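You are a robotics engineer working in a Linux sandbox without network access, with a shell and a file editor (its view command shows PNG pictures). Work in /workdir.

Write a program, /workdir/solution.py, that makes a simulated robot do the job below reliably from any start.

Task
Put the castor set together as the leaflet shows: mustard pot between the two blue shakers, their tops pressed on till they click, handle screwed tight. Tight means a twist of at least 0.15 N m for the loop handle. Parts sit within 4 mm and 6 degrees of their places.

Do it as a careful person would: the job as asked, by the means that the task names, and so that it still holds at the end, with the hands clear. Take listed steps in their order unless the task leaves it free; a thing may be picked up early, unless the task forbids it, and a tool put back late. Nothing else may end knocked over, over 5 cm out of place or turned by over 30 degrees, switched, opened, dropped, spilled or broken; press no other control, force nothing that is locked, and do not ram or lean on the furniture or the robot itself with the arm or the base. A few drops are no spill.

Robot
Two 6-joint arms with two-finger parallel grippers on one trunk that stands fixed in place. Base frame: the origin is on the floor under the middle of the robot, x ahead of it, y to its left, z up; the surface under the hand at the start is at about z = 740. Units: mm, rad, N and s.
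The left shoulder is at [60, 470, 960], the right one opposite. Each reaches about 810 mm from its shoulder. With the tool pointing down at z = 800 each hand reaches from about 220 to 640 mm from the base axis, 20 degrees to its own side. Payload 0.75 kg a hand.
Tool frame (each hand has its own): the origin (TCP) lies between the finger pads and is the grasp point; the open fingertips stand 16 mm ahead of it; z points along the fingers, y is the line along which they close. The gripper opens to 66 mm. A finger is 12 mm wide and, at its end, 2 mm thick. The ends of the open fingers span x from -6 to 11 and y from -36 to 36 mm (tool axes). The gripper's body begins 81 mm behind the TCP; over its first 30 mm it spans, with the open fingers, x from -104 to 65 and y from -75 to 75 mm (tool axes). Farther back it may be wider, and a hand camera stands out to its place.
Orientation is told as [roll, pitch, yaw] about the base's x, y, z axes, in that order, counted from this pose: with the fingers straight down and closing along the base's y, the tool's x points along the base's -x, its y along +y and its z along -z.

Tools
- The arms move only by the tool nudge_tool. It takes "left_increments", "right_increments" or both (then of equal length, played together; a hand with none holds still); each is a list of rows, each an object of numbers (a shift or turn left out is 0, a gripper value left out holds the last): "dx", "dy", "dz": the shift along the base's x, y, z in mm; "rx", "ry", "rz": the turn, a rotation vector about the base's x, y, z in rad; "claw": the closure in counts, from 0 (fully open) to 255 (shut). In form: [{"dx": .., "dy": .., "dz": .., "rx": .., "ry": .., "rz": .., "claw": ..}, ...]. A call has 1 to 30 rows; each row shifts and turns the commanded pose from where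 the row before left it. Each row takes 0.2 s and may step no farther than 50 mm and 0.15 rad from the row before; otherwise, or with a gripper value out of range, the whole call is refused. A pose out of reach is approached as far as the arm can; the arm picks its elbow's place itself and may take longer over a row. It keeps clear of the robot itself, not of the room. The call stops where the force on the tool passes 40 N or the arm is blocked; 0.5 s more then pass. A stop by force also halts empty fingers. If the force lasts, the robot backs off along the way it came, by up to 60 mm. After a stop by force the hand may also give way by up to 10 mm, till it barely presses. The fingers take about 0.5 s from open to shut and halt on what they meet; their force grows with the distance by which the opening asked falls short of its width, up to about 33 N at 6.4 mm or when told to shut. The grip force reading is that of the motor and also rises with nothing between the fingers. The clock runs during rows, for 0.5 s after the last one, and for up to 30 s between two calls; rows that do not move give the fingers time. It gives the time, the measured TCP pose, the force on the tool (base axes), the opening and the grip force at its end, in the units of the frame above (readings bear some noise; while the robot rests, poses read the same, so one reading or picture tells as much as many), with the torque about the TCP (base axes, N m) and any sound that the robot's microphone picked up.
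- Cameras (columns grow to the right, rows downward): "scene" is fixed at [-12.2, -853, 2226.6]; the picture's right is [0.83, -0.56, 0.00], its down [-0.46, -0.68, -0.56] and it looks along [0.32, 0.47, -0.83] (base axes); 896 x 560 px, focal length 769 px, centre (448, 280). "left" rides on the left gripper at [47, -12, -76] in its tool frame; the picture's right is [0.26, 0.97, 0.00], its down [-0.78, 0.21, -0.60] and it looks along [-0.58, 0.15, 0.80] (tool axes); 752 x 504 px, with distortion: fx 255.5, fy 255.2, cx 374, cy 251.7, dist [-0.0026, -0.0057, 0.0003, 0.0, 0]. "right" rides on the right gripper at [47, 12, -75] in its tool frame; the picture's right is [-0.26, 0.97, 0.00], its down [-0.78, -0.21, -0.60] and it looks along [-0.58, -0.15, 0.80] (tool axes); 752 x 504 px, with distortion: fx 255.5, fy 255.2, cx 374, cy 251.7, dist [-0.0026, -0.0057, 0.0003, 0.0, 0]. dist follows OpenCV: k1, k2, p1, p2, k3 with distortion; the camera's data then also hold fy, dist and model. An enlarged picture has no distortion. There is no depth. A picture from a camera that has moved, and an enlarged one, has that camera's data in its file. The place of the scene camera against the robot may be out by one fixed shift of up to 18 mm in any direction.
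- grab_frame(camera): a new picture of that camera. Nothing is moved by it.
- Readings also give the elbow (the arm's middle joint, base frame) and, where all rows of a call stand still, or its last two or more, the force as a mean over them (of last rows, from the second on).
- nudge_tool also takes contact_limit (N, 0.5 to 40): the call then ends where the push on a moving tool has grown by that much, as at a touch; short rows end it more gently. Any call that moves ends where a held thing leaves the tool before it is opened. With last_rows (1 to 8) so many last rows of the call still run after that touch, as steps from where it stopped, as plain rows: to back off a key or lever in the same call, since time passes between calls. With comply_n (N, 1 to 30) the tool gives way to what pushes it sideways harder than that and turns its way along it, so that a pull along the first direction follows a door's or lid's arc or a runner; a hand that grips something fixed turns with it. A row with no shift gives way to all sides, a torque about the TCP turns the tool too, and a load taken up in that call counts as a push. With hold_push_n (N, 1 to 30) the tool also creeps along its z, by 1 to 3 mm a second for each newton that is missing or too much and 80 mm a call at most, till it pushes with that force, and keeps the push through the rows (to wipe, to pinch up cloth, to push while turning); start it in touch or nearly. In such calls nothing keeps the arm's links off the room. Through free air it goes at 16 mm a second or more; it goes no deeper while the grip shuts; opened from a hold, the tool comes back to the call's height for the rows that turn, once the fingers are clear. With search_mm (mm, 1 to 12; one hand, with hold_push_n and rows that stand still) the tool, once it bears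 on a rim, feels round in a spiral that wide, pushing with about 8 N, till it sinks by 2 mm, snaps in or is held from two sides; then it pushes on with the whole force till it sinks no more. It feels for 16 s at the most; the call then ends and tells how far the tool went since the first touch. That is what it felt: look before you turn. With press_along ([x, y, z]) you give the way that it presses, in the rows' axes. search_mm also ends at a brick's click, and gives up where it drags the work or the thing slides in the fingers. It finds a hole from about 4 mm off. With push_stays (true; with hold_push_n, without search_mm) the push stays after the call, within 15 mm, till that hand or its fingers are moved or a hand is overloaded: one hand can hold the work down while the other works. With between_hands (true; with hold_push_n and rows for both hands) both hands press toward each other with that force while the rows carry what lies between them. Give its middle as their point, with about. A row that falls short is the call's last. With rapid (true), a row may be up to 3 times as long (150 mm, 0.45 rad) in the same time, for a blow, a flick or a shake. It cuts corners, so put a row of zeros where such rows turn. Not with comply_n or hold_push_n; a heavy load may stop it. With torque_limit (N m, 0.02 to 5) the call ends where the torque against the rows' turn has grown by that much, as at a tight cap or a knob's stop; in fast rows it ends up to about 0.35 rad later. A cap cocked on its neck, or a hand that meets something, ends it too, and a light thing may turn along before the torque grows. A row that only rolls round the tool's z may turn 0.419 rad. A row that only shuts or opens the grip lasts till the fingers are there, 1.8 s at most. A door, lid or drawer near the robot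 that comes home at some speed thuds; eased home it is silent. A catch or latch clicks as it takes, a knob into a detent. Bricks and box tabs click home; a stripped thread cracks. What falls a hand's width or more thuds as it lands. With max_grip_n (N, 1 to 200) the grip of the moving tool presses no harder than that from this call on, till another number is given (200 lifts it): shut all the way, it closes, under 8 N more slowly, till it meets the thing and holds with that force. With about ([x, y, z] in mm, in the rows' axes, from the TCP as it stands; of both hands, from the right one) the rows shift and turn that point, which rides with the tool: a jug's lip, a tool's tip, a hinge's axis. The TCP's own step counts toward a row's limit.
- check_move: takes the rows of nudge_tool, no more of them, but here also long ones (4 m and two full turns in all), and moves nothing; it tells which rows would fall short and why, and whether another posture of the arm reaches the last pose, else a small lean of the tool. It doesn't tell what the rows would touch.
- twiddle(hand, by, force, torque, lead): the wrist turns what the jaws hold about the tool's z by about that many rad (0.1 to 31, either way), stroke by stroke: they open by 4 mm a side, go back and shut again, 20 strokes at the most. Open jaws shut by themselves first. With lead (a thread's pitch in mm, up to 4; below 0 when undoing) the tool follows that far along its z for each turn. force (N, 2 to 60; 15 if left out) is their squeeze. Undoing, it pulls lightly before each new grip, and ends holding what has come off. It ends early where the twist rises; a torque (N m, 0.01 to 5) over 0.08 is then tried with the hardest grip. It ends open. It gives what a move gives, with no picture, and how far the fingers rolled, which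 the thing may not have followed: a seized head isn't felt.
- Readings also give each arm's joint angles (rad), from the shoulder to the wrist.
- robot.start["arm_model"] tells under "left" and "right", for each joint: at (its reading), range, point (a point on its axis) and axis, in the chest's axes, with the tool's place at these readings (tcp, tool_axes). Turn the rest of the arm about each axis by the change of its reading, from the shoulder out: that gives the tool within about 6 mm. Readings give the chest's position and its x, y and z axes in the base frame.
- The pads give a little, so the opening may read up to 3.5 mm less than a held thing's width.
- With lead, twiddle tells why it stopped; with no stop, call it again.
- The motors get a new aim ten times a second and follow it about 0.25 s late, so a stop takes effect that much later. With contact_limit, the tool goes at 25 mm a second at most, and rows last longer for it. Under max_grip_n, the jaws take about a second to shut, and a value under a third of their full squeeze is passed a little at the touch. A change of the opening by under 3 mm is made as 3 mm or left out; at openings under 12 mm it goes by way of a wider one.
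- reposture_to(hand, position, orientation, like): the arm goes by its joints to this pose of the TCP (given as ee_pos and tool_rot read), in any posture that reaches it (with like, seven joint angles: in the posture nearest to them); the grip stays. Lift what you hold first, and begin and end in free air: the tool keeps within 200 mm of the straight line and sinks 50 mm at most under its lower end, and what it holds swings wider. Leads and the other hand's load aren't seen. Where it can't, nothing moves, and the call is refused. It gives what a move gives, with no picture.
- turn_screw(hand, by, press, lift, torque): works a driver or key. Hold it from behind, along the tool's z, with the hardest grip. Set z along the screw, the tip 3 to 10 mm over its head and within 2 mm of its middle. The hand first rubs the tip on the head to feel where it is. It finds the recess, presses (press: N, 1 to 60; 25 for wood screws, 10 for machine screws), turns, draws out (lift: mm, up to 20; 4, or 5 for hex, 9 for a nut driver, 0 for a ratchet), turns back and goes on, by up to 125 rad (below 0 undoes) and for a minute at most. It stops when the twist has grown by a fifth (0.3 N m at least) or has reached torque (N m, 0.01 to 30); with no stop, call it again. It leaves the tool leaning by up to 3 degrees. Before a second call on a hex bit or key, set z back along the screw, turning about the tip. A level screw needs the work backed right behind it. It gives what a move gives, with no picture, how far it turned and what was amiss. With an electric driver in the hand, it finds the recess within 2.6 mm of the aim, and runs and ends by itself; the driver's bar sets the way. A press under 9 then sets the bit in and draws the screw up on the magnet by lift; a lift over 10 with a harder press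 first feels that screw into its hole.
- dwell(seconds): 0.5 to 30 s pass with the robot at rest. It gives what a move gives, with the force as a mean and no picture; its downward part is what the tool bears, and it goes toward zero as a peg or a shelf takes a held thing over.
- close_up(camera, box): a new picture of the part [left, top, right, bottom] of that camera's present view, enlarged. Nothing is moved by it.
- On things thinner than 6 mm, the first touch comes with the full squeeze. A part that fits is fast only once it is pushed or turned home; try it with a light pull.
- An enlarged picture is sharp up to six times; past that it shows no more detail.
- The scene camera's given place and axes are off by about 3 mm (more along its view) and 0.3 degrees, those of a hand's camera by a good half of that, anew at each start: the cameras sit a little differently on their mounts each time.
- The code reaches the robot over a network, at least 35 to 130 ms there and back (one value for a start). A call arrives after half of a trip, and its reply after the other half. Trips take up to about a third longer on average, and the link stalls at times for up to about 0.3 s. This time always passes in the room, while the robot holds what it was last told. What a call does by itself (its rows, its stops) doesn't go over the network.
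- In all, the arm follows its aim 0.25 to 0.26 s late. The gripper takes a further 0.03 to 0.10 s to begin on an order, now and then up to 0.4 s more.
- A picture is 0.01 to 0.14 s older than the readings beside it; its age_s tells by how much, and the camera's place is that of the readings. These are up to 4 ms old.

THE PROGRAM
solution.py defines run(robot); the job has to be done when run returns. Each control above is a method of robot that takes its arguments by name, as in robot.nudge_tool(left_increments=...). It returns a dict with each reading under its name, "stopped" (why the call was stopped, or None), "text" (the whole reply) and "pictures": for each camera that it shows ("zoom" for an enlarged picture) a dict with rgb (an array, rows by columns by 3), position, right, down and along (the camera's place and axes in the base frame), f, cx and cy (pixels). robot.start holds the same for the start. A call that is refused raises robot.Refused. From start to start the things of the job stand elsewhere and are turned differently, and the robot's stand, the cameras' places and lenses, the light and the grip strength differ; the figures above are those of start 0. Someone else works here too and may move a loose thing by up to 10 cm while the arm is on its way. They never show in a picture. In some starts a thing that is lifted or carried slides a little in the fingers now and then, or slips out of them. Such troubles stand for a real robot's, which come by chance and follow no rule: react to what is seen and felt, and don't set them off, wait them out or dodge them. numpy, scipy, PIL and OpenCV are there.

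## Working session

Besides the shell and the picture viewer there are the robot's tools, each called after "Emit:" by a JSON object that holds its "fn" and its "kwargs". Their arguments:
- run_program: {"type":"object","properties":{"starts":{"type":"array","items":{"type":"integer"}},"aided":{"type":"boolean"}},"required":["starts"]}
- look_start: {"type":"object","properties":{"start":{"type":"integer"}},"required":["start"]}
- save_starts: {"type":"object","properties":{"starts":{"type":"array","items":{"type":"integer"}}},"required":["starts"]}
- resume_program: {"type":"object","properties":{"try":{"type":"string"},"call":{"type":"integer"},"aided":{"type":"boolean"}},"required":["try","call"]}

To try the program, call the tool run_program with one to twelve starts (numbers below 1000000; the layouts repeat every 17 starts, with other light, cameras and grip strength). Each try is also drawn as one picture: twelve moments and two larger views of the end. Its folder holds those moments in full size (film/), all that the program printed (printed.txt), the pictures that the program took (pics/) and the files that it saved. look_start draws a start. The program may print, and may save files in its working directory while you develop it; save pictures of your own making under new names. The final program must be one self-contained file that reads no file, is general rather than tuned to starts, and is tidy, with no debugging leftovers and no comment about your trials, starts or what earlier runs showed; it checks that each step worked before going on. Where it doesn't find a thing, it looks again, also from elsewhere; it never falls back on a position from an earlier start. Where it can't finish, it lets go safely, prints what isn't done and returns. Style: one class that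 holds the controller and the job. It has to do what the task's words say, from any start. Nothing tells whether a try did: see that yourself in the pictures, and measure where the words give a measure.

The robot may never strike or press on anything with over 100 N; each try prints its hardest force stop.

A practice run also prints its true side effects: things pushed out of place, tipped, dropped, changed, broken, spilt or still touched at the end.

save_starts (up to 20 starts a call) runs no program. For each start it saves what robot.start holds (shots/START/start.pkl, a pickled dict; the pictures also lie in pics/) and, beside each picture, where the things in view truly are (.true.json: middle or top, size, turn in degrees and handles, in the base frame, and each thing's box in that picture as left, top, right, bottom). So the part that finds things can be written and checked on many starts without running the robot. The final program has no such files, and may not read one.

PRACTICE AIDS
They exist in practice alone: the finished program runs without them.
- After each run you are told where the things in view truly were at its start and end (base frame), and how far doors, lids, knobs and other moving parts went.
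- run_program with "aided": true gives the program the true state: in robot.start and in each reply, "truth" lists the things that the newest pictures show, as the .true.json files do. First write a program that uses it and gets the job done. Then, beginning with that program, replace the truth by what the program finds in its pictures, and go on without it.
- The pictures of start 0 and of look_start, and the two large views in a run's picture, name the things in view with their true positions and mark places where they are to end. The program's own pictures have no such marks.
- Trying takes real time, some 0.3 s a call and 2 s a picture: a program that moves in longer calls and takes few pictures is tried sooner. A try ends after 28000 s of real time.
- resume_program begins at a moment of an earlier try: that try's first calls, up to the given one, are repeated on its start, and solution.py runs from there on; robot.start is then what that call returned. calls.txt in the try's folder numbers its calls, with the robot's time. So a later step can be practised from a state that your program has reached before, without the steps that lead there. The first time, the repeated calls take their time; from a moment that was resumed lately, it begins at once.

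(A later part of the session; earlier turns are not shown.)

```bash
cd /workdir && cat src/10_head.py src/20_arm.py src/60_motion.py
```

```text
"""Puts the castor set together in the order of its leaflet.

The program first calibrates both arms and all cameras from pictures of the room. It finds each
part by fitting its known shape to the edges in several pictures, plans a grasp that also suits the
part's seat, measures the part again between the fingers, sets it in by touch and looks whether it
sits right. Units: mm, rad, N.
"""
from itertools import combinations, product
from types import SimpleNamespace as Record

import cv2
import numpy as np
from scipy.ndimage import map_coordinates
from scipy.spatial import ConvexHull
from scipy.spatial.transform import Rotation

cv2.setNumThreads(1)
X, Y, Z = np.eye(3)


# ---------------------------------------------------------------- poses (4 x 4 matrices)

def dot(a, b):
    return np.einsum("...i,...i->...", a, b)


def length(v):
    return np.sqrt(dot(v, v))


def unit(v):
    return v / np.maximum(length(v), 1e-9)[..., None]


def shift(v):
    v = np.asarray(v, float)
    pose = np.zeros(v.shape[:-1] + (4, 4)) + np.eye(4)
    pose[..., :3, 3] = v
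    return pose


def turn(rotvec, about=(0, 0, 0)):
    rotvec = np.asarray(rotvec, float)
    pose = shift(np.zeros(rotvec.shape))
    matrices = Rotation.from_rotvec(rotvec.reshape(-1, 3)).as_matrix()
    pose[..., :3, :3] = matrices.reshape(rotvec.shape + (3,))
    pose[..., :3, 3] = about - pose[..., :3, :3] @ np.asarray(about, float)
    return pose


def spin(axis, angle):
    return turn(np.multiply.outer(angle, axis))


def inverse(pose):
    return np.linalg.inv(pose)


def carry(pose, points):
    """Points moved by a pose, or by each of several poses."""
    if pose.ndim == 2 and points.size:
        return cv2.transform(points.reshape(1, -1, 3), pose[:3]).reshape(points.shape)
    return points @ np.swapaxes(pose[..., :3, :3], -1, -2) + pose[..., None, :3, 3]


def place_of(pose, point=(0, 0, 0)):
    return pose[..., :3, :3] @ np.asarray(point, float) + pose[..., :3, 3]


def rotvec_of(pose):
    return Rotation.from_matrix(pose[:3, :3]).as_rotvec()


def step_between(a, b):
    """Shift and rotation vector, in base axes, that lead from pose a to pose b."""
    return np.r_[place_of(b) - place_of(a), rotvec_of(b @ inverse(a))]


def stepped(pose, step):
    return shift(step[:3]) @ turn(step[3:], place_of(pose)) @ pose


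def arc(a, b):
    """The shortest rotation vector that takes direction a to direction b."""
    axis = np.cross(a, b)
    return unit(axis) * np.arctan2(np.linalg.norm(axis), np.dot(a, b))


def tilt_of(pose):
    return np.arccos(np.clip(pose[..., 2, 2], -1, 1))


def heading(v):
    return np.arctan2(v[..., 1], v[..., 0])


def wrap(angle):
    return (angle + np.pi) % (2 * np.pi) - np.pi


# ---------------------------------------------------------------- the arms

UPPER_ARM, ELBOW_BEND, FOREARM, HAND = 305.85, 0.19595, 300.0, 199.7
JOINT_LOW = np.array([-2.9, -1.6, 0.42, -2.0, 0.16, -2.9])
JOINT_HIGH = np.array([2.9, 1.225, 2.9, 2.0, 2.1, 2.9])
DEAD_BAND = np.array([2.2, 19.0, 8.0, 3.0, 1.5, 3.0]) / 1000  # how far each joint trails its aim
STIFFNESS = np.array([130.0, 250, 420, 20, 115, 10]) * 1000  # N mm for each radian
SHOULDER_SAG = 6e-5  # for each mm of reach
TOOL_DOWN = spin(Y, np.pi)
FULL_OPENING = 66.0

# What the calibration finds for an arm, and how large each item may be: six joint offsets, the
# lean and shift of its base, and the shift and turn of its camera on the mount.
ARM_ERRORS = np.array([0.07] * 6 + [0.012] * 2 + [4.0] * 3 + [1.5] * 3 + [0.003] * 3)
SCENE_ERRORS = np.array([12.0] * 3 + [0.005] * 3)

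# Bearing inward, radius and height from the shoulder; then tilt, roll and lean of the tool.
CALIBRATION_POSTURES = [
    (0.15, 330, 90, 0.25, 0.5, 0.0), (0.10, 470, 0, 0.0, -0.3, 0.35), (0.30, 500, -10, 0.0, -1.3, -0.3),
    (0.45, 540, 20, 0.7, -0.5, 0.0), (0.50, 400, 60, 0.1, 0.5, -0.4), (0.65, 520, -10, -0.1, 1.4, 0.0),
    (0.90, 560, 30, 0.2, 0.0, 0.4), (0.95, 620, 0, 0.8, -0.9, 0.2), (0.80, 430, 40, 0.3, -0.9, -0.35)]


def forward(q):
    """The tool's pose, seen from the shoulder, at the joint angles q."""
    q = np.moveaxis(q, -1, 0)
    upper = spin(Z, q[0]) @ spin(Y, q[1] + ELBOW_BEND) @ shift(UPPER_ARM * Z)
    wrist = upper @ spin(Y, q[2] - ELBOW_BEND) @ shift(FOREARM * Z)
    return wrist @ spin(Z, q[3]) @ spin(Y, q[4]) @ spin(Z, q[5]) @ shift(HAND * Z)


def backward(pose):
    """Joint angles for tool poses seen from the shoulder; out of reach the arm is stretched."""
    wrist = place_of(pose, -HAND * Z)
    waist = heading(wrist)
    cosine = ((wrist ** 2).sum(-1) - UPPER_ARM ** 2 - FOREARM ** 2) / (2 * UPPER_ARM * FOREARM)
    elbow = np.arccos(np.clip(cosine, -1, 1))
    shoulder = (np.arctan2(np.hypot(wrist[..., 0], wrist[..., 1]), wrist[..., 2])
                - np.arctan2(FOREARM * np.sin(elbow), UPPER_ARM + FOREARM * np.cos(elbow)))
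    rest = spin(Y, -shoulder - elbow) @ spin(Z, -waist) @ pose
    return np.stack([waist, shoulder - ELBOW_BEND, elbow + ELBOW_BEND, heading(rest[..., :3, 2]),
                     tilt_of(rest), np.arctan2(rest[..., 2, 1], -rest[..., 2, 0])], -1)


def read_pose(reply, hand):
    pose = shift(reply[hand + "_ee_pos"])
    pose[:3, :3] = Rotation.from_euler("xyz", reply[hand + "_tool_rot"]).as_matrix()
    return pose @ TOOL_DOWN


def camera_pose(data):
    pose = shift(data["position"])
    axes = np.column_stack([data["right"], data["down"], data["along"]])
    pose[:3, :3] = Rotation.from_matrix(axes).as_matrix()
    return pose


def new_arm(hand, start):
    """An arm's state: its calibration, its joints as read and as aimed, and what it holds."""
    shoulder = np.add(start["arm_model"][hand]["point"][1], start["chest position"])
    q = backward(shift(-shoulder) @ read_pose(start, hand))
    arm = Record(hand=hand, side=np.sign(shoulder[1]), shoulder=shoulder, q=q, aim=aim_for(q, 0),
                 slack=np.zeros(6), opening=FULL_OPENING, held=None, parked=False, given_mount=np.eye(4))
    set_errors(arm, np.zeros(len(ARM_ERRORS)))
    return arm


def set_errors(arm, errors):
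    arm.errors, arm.offsets = errors, errors[:6]
    arm.base = shift(arm.shoulder + errors[8:11]) @ turn([*errors[6:8], 0])
    arm.mount = stepped(arm.given_mount, errors[11:17])


def tool_pose(arm, q=None):
    """Where the tool truly is at the joint readings q."""
    return arm.base @ forward((arm.q if q is None else q) + arm.offsets)


def joints_for(arm, pose):
    return backward(inverse(arm.base) @ pose) - arm.offsets


def joint_margin(arm, pose):
    """How far the nearest joint stays from its limit; below zero the pose is out of reach."""
    q = joints_for(arm, pose)
    return np.minimum(q - JOINT_LOW, JOINT_HIGH - q).min(-1)


def radial_pose(arm, position, tilt=0.0, roll=0.0, lean=0.0):
    """The tool at a position, tilted outward from the shoulder, leant aside and rolled."""
    outward = heading(np.subtract(position, arm.shoulder))
    return (shift(position) @ spin(Z, outward) @ spin(Y, -tilt) @ spin(X, lean) @ spin(Z, roll)
            @ TOOL_DOWN)


def jacobian(arm, point):
    """How a point of the tool moves (mm) for each radian of each joint."""
    places = place_of(tool_pose(arm, arm.q + 0.001 * np.eye(7, 6)), point)
    return (places[:6] - places[6]).T / 0.001


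def aim_for(q, slack):
    """The joint command at which the joints come to rest at q, arriving from the side of slack."""
    reach = np.hypot(*place_of(forward(q))[:2])
    return q + slack * DEAD_BAND - [0, SHOULDER_SAG * reach, 0, 0, 0, 0]


def eased(count):
    """Shares of a way for a number of rows, with a soft start and end."""
    share = np.arange(1, count + 1) / count
    return share - 0.8 * np.sin(2 * np.pi * share) / (2 * np.pi)



class CastorSet:
    """The controller of the two arms, and the job. A step that fails raises RuntimeError."""

    def __init__(self, robot):
        self.robot, self.reply = robot, robot.start
        self.arms = {hand: new_arm(hand, robot.start) for hand in ("left", "right")}
        pictures = robot.start["pictures"]
        given = camera_pose(pictures["scene"])
        self.scene = Record(given=given, pose=given, errors=np.zeros(6))
        self.lenses = {name: dict(f=data["f"], centre=np.array([data["cx"], data["cy"]]) - 0.5,
                                  size=np.array(data["rgb"].shape[1::-1]), clear=None)
                       for name, data in pictures.items()}
        self.room, self.parts, self.ground, self.heard = [], [], None, []
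        self.chance = np.random.default_rng(0)

    def other(self, arm):
        return next(other for other in self.arms.values() if other is not arm)

    def things(self, *left_out):
        """The room and the parts that are neither held nor left out."""
        left_out += tuple(arm.held for arm in self.arms.values())
        return self.room + [part for part in self.parts if not any(part is out for out in left_out)]

    # ------------------------------------------------------------ moving

    def call(self, name, **arguments):
        """Calls a control and takes over its readings."""
        reply = getattr(self.robot, name)(**arguments)
        for hand, arm in self.arms.items():
            if hand + "_ee_pos" in reply:
                arm.q = backward(shift(-arm.shoulder) @ read_pose(reply, hand))
                arm.opening = reply[hand + "_width"]
                self.reply = reply
            if arm.held:
                arm.held.pose = tool_pose(arm) @ arm.grip
        self.heard += [line for line in reply.get("text", "").splitlines() if line.startswith("heard")]
        return reply

    def command(self, arm, aims, **options):
        """Sends rows that take the joints' aim through some values."""
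        steps = []
        for aim in aims + 2 * aims[-1:]:
            step = step_between(forward(arm.aim), forward(aim))
            count = int(max(length(step[:3]) / 49, length(step[3:]) / 0.148)) + 1
            steps += [step / count] * count
            arm.aim = aim
        rows = [dict(zip(("dx", "dy", "dz", "rx", "ry", "rz"), step.tolist())) for step in steps]
        arm.parked = False
        for first in range(0, len(rows), 30):
            reply = self.call("nudge_tool", **{arm.hand + "_increments": rows[first:first + 30]}, **options)
            if reply["stopped"]:
                arm.slack = np.zeros(6)
                arm.aim = aim_for(arm.q, arm.slack)
                raise RuntimeError(f"the {arm.hand} arm was stopped: {reply['stopped']}")

    def drive(self, arm, path, touching=False):
        """Runs through joint readings, leading each joint by what friction holds it back."""
        aims, here, driven = [arm.aim], arm.q, np.zeros(6, bool)
        for q in path:
            moving = np.abs(q - here) > 0.001
            arm.slack = np.where(moving, np.sign(q - here), arm.slack)
            here, driven = np.where(moving, q, here), driven | moving
            aims.append(np.where(moving, aim_for(here, arm.slack), aims[-1]))
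        self.command(arm, aims[1:])
        if not touching:
            arm.aim = np.where(driven, aim_for(arm.q, arm.slack), arm.aim)

    def swing(self, arm, corners, pace=1.3):
        """Goes through free air by straight moves of the joints."""
        path = []
        for start, goal in zip([arm.q] + corners, corners):
            poses = tool_pose(arm, np.linspace(start, goal, 9))
            way = sum(length(step_between(a, b).reshape(2, 3)) for a, b in zip(poses, poses[1:]))
            path += [start + share * (goal - start) for share in eased(int(max(way / [32, 0.1]) / pace) + 2)]
        self.drive(arm, path)

    def travel(self, arm, pose):
        """Goes to a pose round all that is known, parking the other arm if that is in the way."""
        other, goal = self.other(arm), joints_for(arm, pose)
        if joint_margin(arm, pose) < 0:
            raise RuntimeError(f"a pose is out of the {arm.hand} arm's reach")
        near = clearance(obstacles_of(other), carry(pose, hand_points(arm.opening))).min() < 25
        corners = None if near else find_way(arm, goal, self.things() + obstacles_of(other))
        if corners is None and not (other.parked or other.held):
            self.park(other)
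            corners = find_way(arm, goal, self.things() + obstacles_of(other))
        if corners is None:
            raise RuntimeError(f"there is no clear way for the {arm.hand} arm")
        self.swing(arm, corners, 0.9 if arm.held else 1.3)

    def park(self, arm):
        if not arm.parked:
            goal = joints_for(arm, radial_pose(arm, arm.shoulder + [240, 40 * arm.side, 60]))
            corners = find_way(arm, goal, self.things() + obstacles_of(self.other(arm)))
            self.swing(arm, corners or [arm.q - [0, 0.35, 0, 0, 0, 0], goal])
            arm.parked = True

    def slide(self, arm, pose, stride=10.0, touching=False):
        """Goes to a pose along a straight line."""
        start = tool_pose(arm)
        step = step_between(start, pose)
        count = int(max(length(step[:3]) / stride, length(step[3:]) / 0.06)) + 1
        self.drive(arm, [joints_for(arm, stepped(start, share * step)) for share in eased(count)], touching=touching)

    def settle(self, arm, pose, point=PAD, tolerance=0.6, tries=7):
        """Brings a point of the tool exactly to its place, using as few joints as will do."""
        def miss(q):
            now = tool_pose(arm, q)
            offset = place_of(pose, point) - place_of(now, point)
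            return np.r_[offset * [1, 1, 0.35], rotvec_of(pose @ inverse(now)) * [35, 35, 15]]

        for attempt in range(tries):
            error = miss(arm.q)
            if length(error) < tolerance:
                break
            slopes = np.column_stack([(error - miss(arm.q + 0.001 * e)) / 0.001 for e in np.eye(6)])
            options = []
            for used in np.array(list(product([0, 1], repeat=6))[1:]):
                change = np.linalg.lstsq(slopes * used, error, rcond=0.01)[0]
                scatter = slopes * used * (0.0007 + 0.1 * DEAD_BAND)
                options.append((((error - slopes @ change) ** 2).sum() + (scatter ** 2).sum(), change))
            change = min(options, key=lambda option: option[0])[1]
            change = np.where(np.abs(change) > 0.0003, change + np.sign(change) * 0.0007, 0)
            slack = np.where(change, np.sign(change), arm.slack)
            self.command(arm, [arm.aim + (1.0 if attempt < 2 else 0.8) * (change + (slack - arm.slack) * DEAD_BAND)])
            arm.slack = slack
        if length(miss(arm.q)) > 2 * tolerance + 0.5:
            self.push(arm, tool_pose(arm), 0, point)
        arm.aim = aim_for(arm.q, arm.slack)
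        self.log("settled", attempt, length(miss(arm.q)), place_of(tool_pose(arm), point) - place_of(pose, point))

    def push(self, arm, pose, force, point):
        """Aims the joints so that a point of the tool, at a pose, presses straight down with a force."""
        down = -jacobian(arm, point)[2]
        arm.slack = np.sign(down) * (np.abs(down) > 40) * (force > 0)
        aim = aim_for(joints_for(arm, pose), arm.slack) + force * down / STIFFNESS
        count = int(np.abs(aim - arm.aim).max() / 0.008) + 1
        self.command(arm, list(np.linspace(arm.aim, aim, count + 1)[1:]))

    def set_jaws(self, arm, opening, force=200):
        """Opens the fingers to a width, or with none shuts them with a force."""
        claw = int(np.clip(round(255 * (1 - opening / FULL_OPENING)), 0, 255))
        self.call("nudge_tool", **{arm.hand + "_increments": [{"claw": claw}, {"dz": 0.0}]}, max_grip_n=force)
```

```bash
cd /workdir && cat src/35_solids.py src/40_parts.py src/45_fit.py
```

```text
# ---------------------------------------------------------------- solids

SMOOTH, SHARP, DOTTED = range(3)
SIDES = unit(np.array([side for side in product(range(-2, 3), repeat=3) if max(map(abs, side)) == 2], float))


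def lathe(profile, pose=np.eye(4), dots=()):
    """A body of revolution about z. Its profile (r, z, r, z, ...) runs up on the outside.

    The dots, each as r, z and the surface's slope there, are rings of small dark holes.
    """
    corners = np.reshape(profile, (-1, 2)).astype(float)
    bottom, (radius, top) = corners[:, 1].min(), corners.max(0)
    low, high = np.array([0, bottom - 40]), np.array([radius + 40, top + 40])
    mask = np.zeros(((high - low) * 4).astype(int)[::-1], np.uint8)
    cv2.fillPoly(mask, [np.round((corners - low) * 4).astype(np.int32)], 1)
    field = (cv2.distanceTransform(1 - mask, cv2.DIST_L2, 5) - cv2.distanceTransform(mask, cv2.DIST_L2, 5)) / 4

    outline = np.concatenate([np.linspace(a, b, int(np.linalg.norm(b - a) / 3) + 1, endpoint=False)
                              for a, b in zip(corners, np.roll(corners, -1, 0))])
    runs = np.roll(outline, -1, 0) - outline
    normals = unit(runs[:, ::-1] * [1, -1])
    before = np.roll(normals, 1, 0)
    count = int(np.clip(2.5 * radius, 24, 100))
    pitch = 2 * np.pi / count

    def swept(pairs, offset=0.0):
        angles = (np.arange(count)[:, None] + offset) * pitch
        r, z = pairs.T
        return np.stack([r * np.cos(angles), r * np.sin(angles), z + 0 * angles], -1).reshape(-1, 3)

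    radii = outline * [1, 0]
    rings = [swept(outline), swept(radii, 0.5) - swept(radii, -0.5), swept(before), swept(normals)]
    ribs = [swept(outline + runs / 2, 0.5), swept(runs, 0.5), swept(normals), swept(normals, 1)]
    r, z, slope = np.reshape(dots, (-1, 3)).T
    faces, widths = swept(np.c_[np.sin(slope), np.cos(slope)]), np.c_[r + 3, 0 * r]
    dotted = [swept(np.c_[r, z]), swept(widths, 0.5) - swept(widths, -0.5), faces, faces]
    edges = np.stack([np.concatenate(parts) for parts in zip(rings, ribs, dotted)], 1)
    styles = np.r_[np.tile(np.where(dot(before, normals) < 0.8, SHARP, SMOOTH), count),
                   [SMOOTH] * len(ribs[0]), [DOTTED] * len(faces)]
    solid = np.hypot(*edges[:, 0, :2].T) > 0.1
    return placed(Record(field=field, edges=edges[solid], styles=styles[solid],
                         low=np.array([-radius, -radius, bottom]), high=np.array([radius, radius, top])), pose)


def block(size, pose=np.eye(4)):
    """A box about the origin."""
    half, edges = np.array(size) / 2, []
    for along, sign_a, sign_b in product(range(3), (-1, 1), (-1, 1)):
        run, a, b = np.roll(np.eye(3), -along, 0) * [[1], [sign_a], [sign_b]]
        count = int(np.clip(size[along] / 4, 1, 60))
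        edges += [[(a + b + run * share) * half, run * size[along] / count, a, b]
                  for share in (2 * np.arange(count) + 1) / count - 1]
    return placed(Record(field=None, edges=np.array(edges), styles=np.full(len(edges), SHARP),
                         low=-half, high=half), pose)


def placed(body, pose):
    """Moves a body's edges, each a point, its run and the normals of its two faces, to a pose."""
    body.edges = body.edges @ pose[:3, :3].T
    body.edges[:, 0] += place_of(pose)
    body.inward = inverse(pose)
    return body


def solid_of(*bodies):
    """A solid of several bodies. Its turns tell by what angle about each axis its outline moves 1 mm."""
    edges = np.concatenate([body.edges for body in bodies])
    hull = edges[np.unique((edges[:, 0] @ SIDES.T).argmax(0)), 0]
    low, high = hull.min(0), hull.max(0)
    spokes = hull - (low + high) / 2
    is_round = len(bodies) == 1 and bodies[0].field is not None
    return Record(bodies=bodies, edges=edges, styles=np.concatenate([body.styles for body in bodies]),
                  hull=hull, low=low, high=high, middle=(low + high) / 2, radius=length(spokes).max(),
                  turns=[1, 1, not is_round] / length(np.cross(spokes[:, None], np.eye(3))).max(0))


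def depth_in(body, x, y, z):
    """The distance of points, in a body's own axes, from its surface; below zero inside."""
    if body.field is None:
        beyond = np.abs([x, y, z]) - body.high[:, None]
        return np.linalg.norm(np.maximum(beyond, 0), axis=0) + np.minimum(beyond.max(0), 0)
    return map_coordinates(body.field, [(z - body.low[2] + 40) * 4, np.hypot(x, y) * 4], order=1, mode="nearest")


def clearance(things, points, reach=30.0):
    """The distance of points from the nearest of some things, as far as it is within a reach."""
    flat = points.reshape(1, -1, 3).astype("f4")
    least = np.full(flat.shape[1], reach, "f4")
    for thing in things if flat.size else ():
        own = carry(inverse(thing.pose), flat)
        close = np.flatnonzero(cv2.inRange(own, thing.solid.low - reach, thing.solid.high + reach))
        for body in thing.solid.bodies if len(close) else ():
            local = carry(body.inward, own[:, close])
            near = np.flatnonzero(cv2.inRange(local, body.low - reach, body.high + reach))
            least[close[near]] = np.minimum(least[close[near]], depth_in(body, *local[0, near].T))
    return least.reshape(points.shape[:-1])


def middle_of(thing):
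    return place_of(thing.pose, thing.solid.middle)


def circle(r, z, radius, count=12):
    """The profile of a round wire."""
    angles = 2 * np.pi * np.arange(count) / count
    return np.c_[r + radius * np.cos(angles), z + radius * np.sin(angles)]


# ---------------------------------------------------------------- the parts and the gripper

TABLE_TOP, BOARD_TOP, TABLE_CORNER = 740.0, 749.0, np.array([160.0, -800.0])
RING_PLACES = [spin(Z, 0.4 * np.pi * ring) @ shift(57.2 * X) for ring in range(5)]
TRAY_FLOOR, POST_COLLAR, POST_TOP = 14.0, 42.0, 77.0

# For each kind of part: its host, its height on that, how far over its seat it enters, and the rim's radius.
SEATS = {"frame": ("stand", 42.2, 35, 9), "cruet": ("frame", -28.2, 37, 23), "shaker": ("frame", -28.2, 37, 23),
         "pot": ("frame", -28.2, 37, 23), "stopper": ("cruet", 80.3, 13, 12), "top": ("shaker", 64, 10, 15),
         "lid": ("pot", 52, 6, 20), "handle": ("stand", 66, 11, 9)}
RING_ORDER = ["cruet", "cruet", "shaker", "pot", "shaker"]
RESTING_TILTS = {"cruet": 1.57, "shaker": 1.57, "pot": 1.57, "stopper": 1.57, "handle": 1.64}
FIRST_TWIST = 1.2
KINDS = ["stand", "frame", "pot", "lid", "handle"] + 2 * ["cruet", "shaker", "stopper", "top"]

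SOLIDS = {
    "stand": solid_of(lathe([
        0, 0, 82, 0, 83, 2.5, 80.5, 6, 83.3, 11, 85, 17, 85, 20.5, 80.3, 20.5, 79.8, 14, 16, 14, 12.5, 20, 8, 24.3,
        10.2, 32.5, 8, 38, 11, 42.2, 3.9, 42.2, 3.9, 74.5, 3.1, 77.2, 0, 77.2])),
    "frame": solid_of(
        lathe([4.6, 0, 12.5, 0, 13.2, 7.5, 10.9, 9.6, 10.8, 20.5, 12, 23.7, 4.6, 23.7]),
        *[lathe([21.3, 0, 23.5, 0, 23.5, 8.8, 21.3, 9], place) for place in RING_PLACES],
        *[lathe([0, -46, 2.4, -46, 2.4, -23, 0, -23], place @ shift(3.3 * Z) @ spin(Y, np.pi / 2))
          for place in RING_PLACES]),
    "cruet": solid_of(lathe([
        0, 0, 17.8, 0, 19.4, 2.5, 19.6, 54, 19.4, 59, 18, 63.5, 13.8, 68.5, 10.7, 73, 9.3, 77.5, 9.2, 86.5,
        11.4, 90.7, 11.9, 93.3, 6.1, 93.3, 6.1, 70, 0, 70])),
    "shaker": solid_of(lathe([
        0, 0, 17.8, 0, 19.4, 2, 19.4, 55, 15.4, 64, 12, 64, 11.9, 73, 10.9, 74.1, 9, 74.1, 9, 73.8, 0, 73.8])),
    "pot": solid_of(lathe([0, 0, 17.8, 0, 19.6, 2, 19.8, 58, 14.4, 58, 14.4, 20, 0, 20])),
    "stopper": solid_of(lathe([
        0, 0, 4.1, 0, 5.4, 2.2, 5.4, 13, 9, 13, 9, 16, 4.9, 18, 4.9, 20, 9.2, 25.5, 9.2, 34.2, 3.8, 40.2, 0, 40.2])),
    "top": solid_of(lathe([
        12.3, 0, 15.2, 0, 14.7, 3.2, 14.5, 12, 13.8, 15.3, 12.2, 18.6, 8, 21.5, 4.5, 22.5, 0, 22.9, 0, 11, 12.3, 11],
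        dots=[0.15, 22.9, 0, 4.05, 22.6, 0.15, 9.7, 20.4, 0.6])),
    "lid": solid_of(lathe([
        0, 0, 13.6, 0, 13.6, 6, 19, 6.5, 19, 8.3, 14, 13.2, 5, 16.3, 4.1, 19.5, 6.9, 21.2, 6.9, 29, 3.3, 32, 0, 32.4])),
    "handle": solid_of(
        lathe([3.8, 0, 9.8, 0, 11, 1.5, 9.2, 14, 4.8, 22, 4.6, 45.5, 7.7, 51.3, 4.5, 57.5, 5.7, 69, 0, 69, 0, 12, 3.8, 12]),
        lathe(circle(19, 0, 3.9), shift(90.5 * Z) @ spin(X, np.pi / 2)),
        lathe([0, 109.5, 2.7, 110.6, 3.8, 113.3, 2.7, 116, 0, 117])),
}

BOARD = solid_of(block([840, 260, 8], shift(-5 * Z)), block([828, 248, 1.2], shift(-0.6 * Z)),
                 block([60, 102, 16], shift([374, -47, 8])), lathe([0, 0, 3.5, 0, 3.5, 12, 0, 12], shift(-345 * X)))
LEAFLET = solid_of(block([3, 420, 300], spin(Y, np.pi / 6) @ shift([1.5, 0, 150])))
FURNITURE = solid_of(block([1000, 1600, 40], shift([500, 0, TABLE_TOP - 20])),
                     block([400, 1400, 45], shift([-22, 0, 812])))

# Convex pieces of the gripper in the tool's axes, each as sections (z, range of x, range of y).
FINGER = [[(15.5, (-3.5, 6.5), (0, 2)), (-36, (-21.5, 18), (4.3, 24)), (-57, (-28, 22), (6.2, 26))],
          [(-38, (0, 18), (4.5, 24.5)), (-46, (0, 25.5), (5.2, 26)), (-57, (-28, 27.5), (6.2, 26)),
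           (-80, (-21, 21), (7, 26))]]
HAND_BODY = [[(-74, (-22, 22), (-76, 76)), (-103, (-22, 22), (-76, 76))],
             [(-72, (20, 63), (-25, 25)), (-97, (20, 63), (-25, 25))],
             [(-93, (-108, -90), (-25, 25)), (-118, (-118, 0), (-25, 25)), (-142, (-80, 0), (-25, 25))],
             [(-103, (-38, 30), (-36, 36)), (-230, (-45, 45), (-45, 45))]]
SIGHT_STEPS = np.r_[np.arange(1.5, 30, 1.5), np.arange(30, 200, 4.0)]


def corners_of(sections):
    return np.array([(x, y, z) for z, xs, ys in sections for x in xs for y in ys], float)


def finger_pieces(opening):
    return [(corners_of(piece) + opening / 2 * Y) * [1, side, 1] for piece in FINGER for side in (-1, 1)]


def arm_pieces(arm):
    """Convex pieces that enclose an arm's links and hand, as their corners in the base frame."""
    q, tool = arm.q + arm.offsets, tool_pose(arm)
    elbow = place_of(arm.base @ spin(Z, q[0]) @ spin(Y, q[1] + ELBOW_BEND), UPPER_ARM * Z)
    joints = [arm.shoulder - 130 * Z, arm.shoulder, elbow, place_of(tool, -HAND * Z)]
    ball = 58 * unit(np.array(list(product((-1.0, 0.0, 1.0), repeat=3))))
    return ([np.r_[a + ball, b + ball] for a, b in zip(joints, joints[1:])]
            + [carry(tool, piece) for piece in finger_pieces(arm.opening) + [*map(corners_of, HAND_BODY)]])


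def planes_of(pieces, margin, eye):
    """The planes round each of some convex pieces, in the axes of a camera."""
    hulls = [ConvexHull(carry(inverse(eye), piece)).equations - [0, 0, 0, margin] for piece in pieces]
    return [np.unique(hull.round(5), axis=0).astype("f4") for hull in hulls]


def scattered(sections, spacing):
    """Points all over a piece of the gripper, closer together towards the fingertips."""
    corners = corners_of(sections)
    shares = np.array([(a, b, 12 - a - b) for a in range(13) for b in range(13 - a)]) / 12
    points = (shares @ corners[ConvexHull(corners).simplices]).reshape(-1, 3)
    cells = np.round(points / (spacing + 0.1 * (15.5 - points[:, 2:])))
    return np.r_[corners, points[np.unique(cells, axis=0, return_index=True)[1]]]


FINGER_POINTS = np.concatenate([scattered(piece, 3) for piece in FINGER])
BODY_POINTS = np.concatenate([scattered(piece, 6) for piece in HAND_BODY])
BODY_CORNERS = np.concatenate([corners_of(piece) for piece in HAND_BODY])
HAND_SOLID = solid_of(block([44, 118, 95], shift(-32 * Z)), block([185, 155, 70], shift([-27, 0, -107])),
                      block([100, 100, 130], shift(-190 * Z)))
FOREARM_SOLID = solid_of(block([100, 100, FOREARM + 50], shift(FOREARM / 2 * Z)))


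def hand_points(opening):
    finger = FINGER_POINTS + opening / 2 * Y
    return np.r_[finger, finger * [1, -1, 1], BODY_POINTS]


def obstacles_of(arm):
    """An arm's hand and forearm, as things to keep clear of."""
    q = arm.q + arm.offsets
    elbow = arm.base @ spin(Z, q[0]) @ spin(Y, q[1] + ELBOW_BEND) @ shift(UPPER_ARM * Z)
    return [Record(solid=HAND_SOLID, pose=tool_pose(arm)),
            Record(solid=FOREARM_SOLID, pose=elbow @ spin(Y, q[2] - ELBOW_BEND))]

# ---------------------------------------------------------------- fitting shapes to pictures

def visible_edges(view, thing, others=(), most=300):
    """Points on those edges of a thing that a picture shows, in its own axes, with runs and normals."""
    solid = thing.solid
    rays = place_of(inverse(thing.pose), place_of(view.pose)) - solid.edges[:, 0]
    first, second = dot(solid.edges[:, 2], rays) > 0, dot(solid.edges[:, 3], rays) > 0
    chosen = np.flatnonzero((first != second) | ((solid.styles != SMOOTH) & first))
    chosen = chosen[in_sight(view, carry(thing.pose, solid.edges[chosen, 0]))]
    thinning = max(len(chosen) / most, 1.0)
    chosen = chosen[np.arange(len(chosen)) * 0.618034 % 1 <= 1 / thinning]
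    sight = solid.edges[chosen, :1] + unit(rays[chosen])[:, None] * SIGHT_STEPS[:, None]
    chosen = chosen[clearance([thing, *others], carry(thing.pose, sight), 0).min(1) > -0.45]
    normals = np.cross(solid.edges[chosen, 1], unit(rays[chosen]))
    return Record(points=solid.edges[chosen, 0], runs=solid.edges[chosen, 1], normals=unit(normals),
                  lengths=length(normals) * thinning, outer=(first != second)[chosen],
                  dotted=solid.styles[chosen] == DOTTED)


def in_sight(view, points):
    """Which points lie in the picture and are not hidden by the robot."""
    pixels, depth = project(view, points)
    x, y = np.moveaxis(pixels, -1, 0)
    seen = (depth > 20) & (x >= 0) & (y >= 0) & (x < view.size[0] - 1) & (y < view.size[1] - 1)
    doubtful = seen.copy()
    if view.clear is not None:
        doubtful[seen] = view.clear[y[seen].astype(int), x[seen].astype(int)] == 0
    rays = carry(inverse(view.pose), points[doubtful]).astype("f4").T
    free = np.ones(rays.shape[1], bool)
    for planes in view.blockers if len(free) else ():
        heights = planes[:, 3]
        rates = planes[:, :3] @ rays / -heights[:, None]
        free &= rates[heights > 0].min(0, initial=1e9) < rates[heights < 0].max(0, initial=1.0)
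    seen[doubtful] = free
    return seen


def clear_pixels(view):
    """The mask of the pixels that do not show the robot."""
    grid = np.dstack(np.meshgrid(*(np.linspace(1, size - 2, size // 5) for size in view.size)))
    far = carry(view.pose, 1500 * rays_of(view, grid))
    return cv2.resize(in_sight(view, far).astype(np.uint8), view.size)


def prepare_edges(view):
    """Marks the ridges of a picture's colour slope, each with twice its angle and its strength."""
    image = cv2.GaussianBlur(np.sqrt(view.rgb.astype("f4") + 8), (0, 0), 1.2)
    slope_x, slope_y = cv2.Sobel(image, -1, 1, 0), cv2.Sobel(image, -1, 0, 1)
    xx, yy, xy = (cv2.transform(a * b, np.ones((1, 3))) for a, b in
                  ((slope_x, slope_x), (slope_y, slope_y), (slope_x, slope_y)))
    power, angles = xx + yy, cv2.phase(xx - yy, 2 * xy)
    columns, rows = np.meshgrid(*(np.arange(size, dtype="f4") for size in view.size))
    right, down = 1.8 * np.cos(angles / 2), 1.8 * np.sin(angles / 2)
    beside = np.maximum(*(cv2.remap(power, columns + way * right, rows + way * down, cv2.INTER_LINEAR)
                          for way in (1, -1)))
    floor = 20 * float(np.percentile(power[::4, ::4], 35)) + 0.1
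    strength = (power > beside) * power / (power + floor)
    view.ridges = cv2.merge([np.cos(angles) * strength, np.sin(angles) * strength])
    return view


def dot_gaps(view):
    """Maps how many pixels each one is from the nearest small dark dot."""
    if not hasattr(view, "dots"):
        grey, blobs = np.log(cv2.cvtColor(view.rgb, cv2.COLOR_RGB2GRAY).astype("f4") + 20), 0
        for size in (1.3, 2.6):
            soft = cv2.GaussianBlur(grey, (0, 0), size)
            xx, yy, xy = (cv2.Sobel(soft, -1, *order) * size ** 2 / 4 for order in ((2, 0), (0, 2), (1, 1)))
            blobs = np.maximum(blobs, (xx + yy) / 2 - 1.5 * cv2.magnitude((xx - yy) / 2, xy))
        peaks = (blobs > 0.018) & (blobs == cv2.dilate(blobs, np.ones((5, 5))))
        view.dots = cv2.distanceTransform((~peaks).astype(np.uint8), cv2.DIST_L2, 5)
    return view.dots


def edge_response(view, pose, edges, offsets):
    """How clearly the picture shows an edge at offsets (mm) from each expected one, from 0 to 1."""
    pixels, beside, ahead = project(view, carry(pose, edges.points + 0.1 * np.array(
        [0 * edges.runs, edges.normals, edges.runs])))[0].astype("f4")
    spots = pixels.T[..., None] + (beside - pixels).T[..., None] * (10 * offsets).astype("f4")
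    cosine, sine = cv2.split(cv2.remap(view.ridges, *spots, cv2.INTER_LINEAR))
    angle = 2 * heading(ahead - pixels)[:, None] + np.pi
    strength = cv2.magnitude(cosine, sine)
    agreement = (cosine * np.cos(angle) + sine * np.sin(angle)) / (strength + 1e-6)
    response = strength * np.exp(6 * (agreement - 1))
    if edges.dotted.any():
        gaps = cv2.remap(dot_gaps(view), *spots, cv2.INTER_LINEAR, borderValue=99)
        gaps /= 10 * length(beside - pixels)[:, None]
        response[edges.dotted] = 1 / (1 + np.square(gaps[edges.dotted] / 1.3))
    return response


def best_step(slopes, weights, response, offsets, blur):
    """Tries many steps at random, to find about where the most edges agree."""
    chance = np.random.default_rng(0)
    pitch = offsets[1] - offsets[0]
    soft = cv2.GaussianBlur(cv2.dilate(response, np.ones((1, 2 * int(0.7 * blur / pitch) + 1))), (0, 1), 0.7 * blur / pitch)
    step, rows = np.zeros(6), np.arange(len(soft))[:, None]
    for width in (1.0, 1.0, 0.5, 0.25):
        steps = np.r_[[step], step + width * chance.normal(size=(250, 6))]
        columns = ((slopes @ steps.T - offsets[0]) / pitch + 0.5).astype(int).clip(0, len(offsets) - 1)
        step = steps[np.argmax(weights @ soft[rows, columns] - 0.5 * dot(steps, steps))]
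    return step


def fit(thing, views, others, spread, blurs=(1.2, 0.8, 0.5), axes=None):
    """Moves a thing till its edges lie on those in the pictures, and scores how well they do.

    The spread tells how far it may be from its pose now: three shifts and three turns, in the axes
    given (its own, at its middle, if none are). Each blur (mm) makes one round.
    """
    axes = thing.pose @ shift(thing.solid.middle) if axes is None else axes
    spread, start, moved = np.array(spread, float), thing.pose, np.zeros(6)
    thing.score, thing.evidence = 0.0, 0.0
    for number, blur in enumerate(blurs):
        reach = 3 * blur + (0 if number else 2.5 * max(spread[:3].max(), 0.5 * thing.solid.radius * spread[3:5].max()))
        offsets = np.linspace(-reach, reach, 2 * int(reach / 0.25) + 1)
        if number < 2:
            seen = [(view, visible_edges(view, thing, others, 250 if number else 100)) for view in views]
            seen = [(view, edges) for view, edges in seen if len(edges.points) > 4]
        if not seen:
            return thing
        points, normals, lengths = (np.concatenate([getattr(edges, key) for _, edges in seen])
                                    for key in ("points", "normals", "lengths"))
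        local = inverse(axes) @ thing.pose
        normals = normals @ local[:3, :3].T
        slopes = np.c_[normals, np.cross(carry(local, points), normals)] * spread
        response = np.concatenate([edge_response(view, thing.pose, edges, offsets) for view, edges in seen])
        weights = lengths / lengths.sum() * min(lengths.sum(), 150) / 1.5
        step = np.zeros(6) if number else best_step(slopes, weights, response, offsets, blur)
        for _ in range(5):
            gaps = (offsets - (slopes @ step)[:, None]).astype("f4")
            pull = response * np.exp(np.maximum(gaps * gaps * (-0.5 / blur ** 2), -12))
            near = np.square(np.square(pull + 1e-3))
            gap, support = dot(near, gaps) / near.sum(1), pull.max(1)
            weighted = slopes.T * weights * support / blur ** 2
            step = step + np.linalg.solve(weighted @ slopes + np.eye(6), weighted @ gap - moved - step)
        moved = moved + step
        change = moved * spread
        thing.pose = axes @ shift(change[:3]) @ turn(change[3:]) @ inverse(axes) @ start
        thing.score, thing.evidence = weights @ support / weights.sum(), lengths.sum()
    return thing
```

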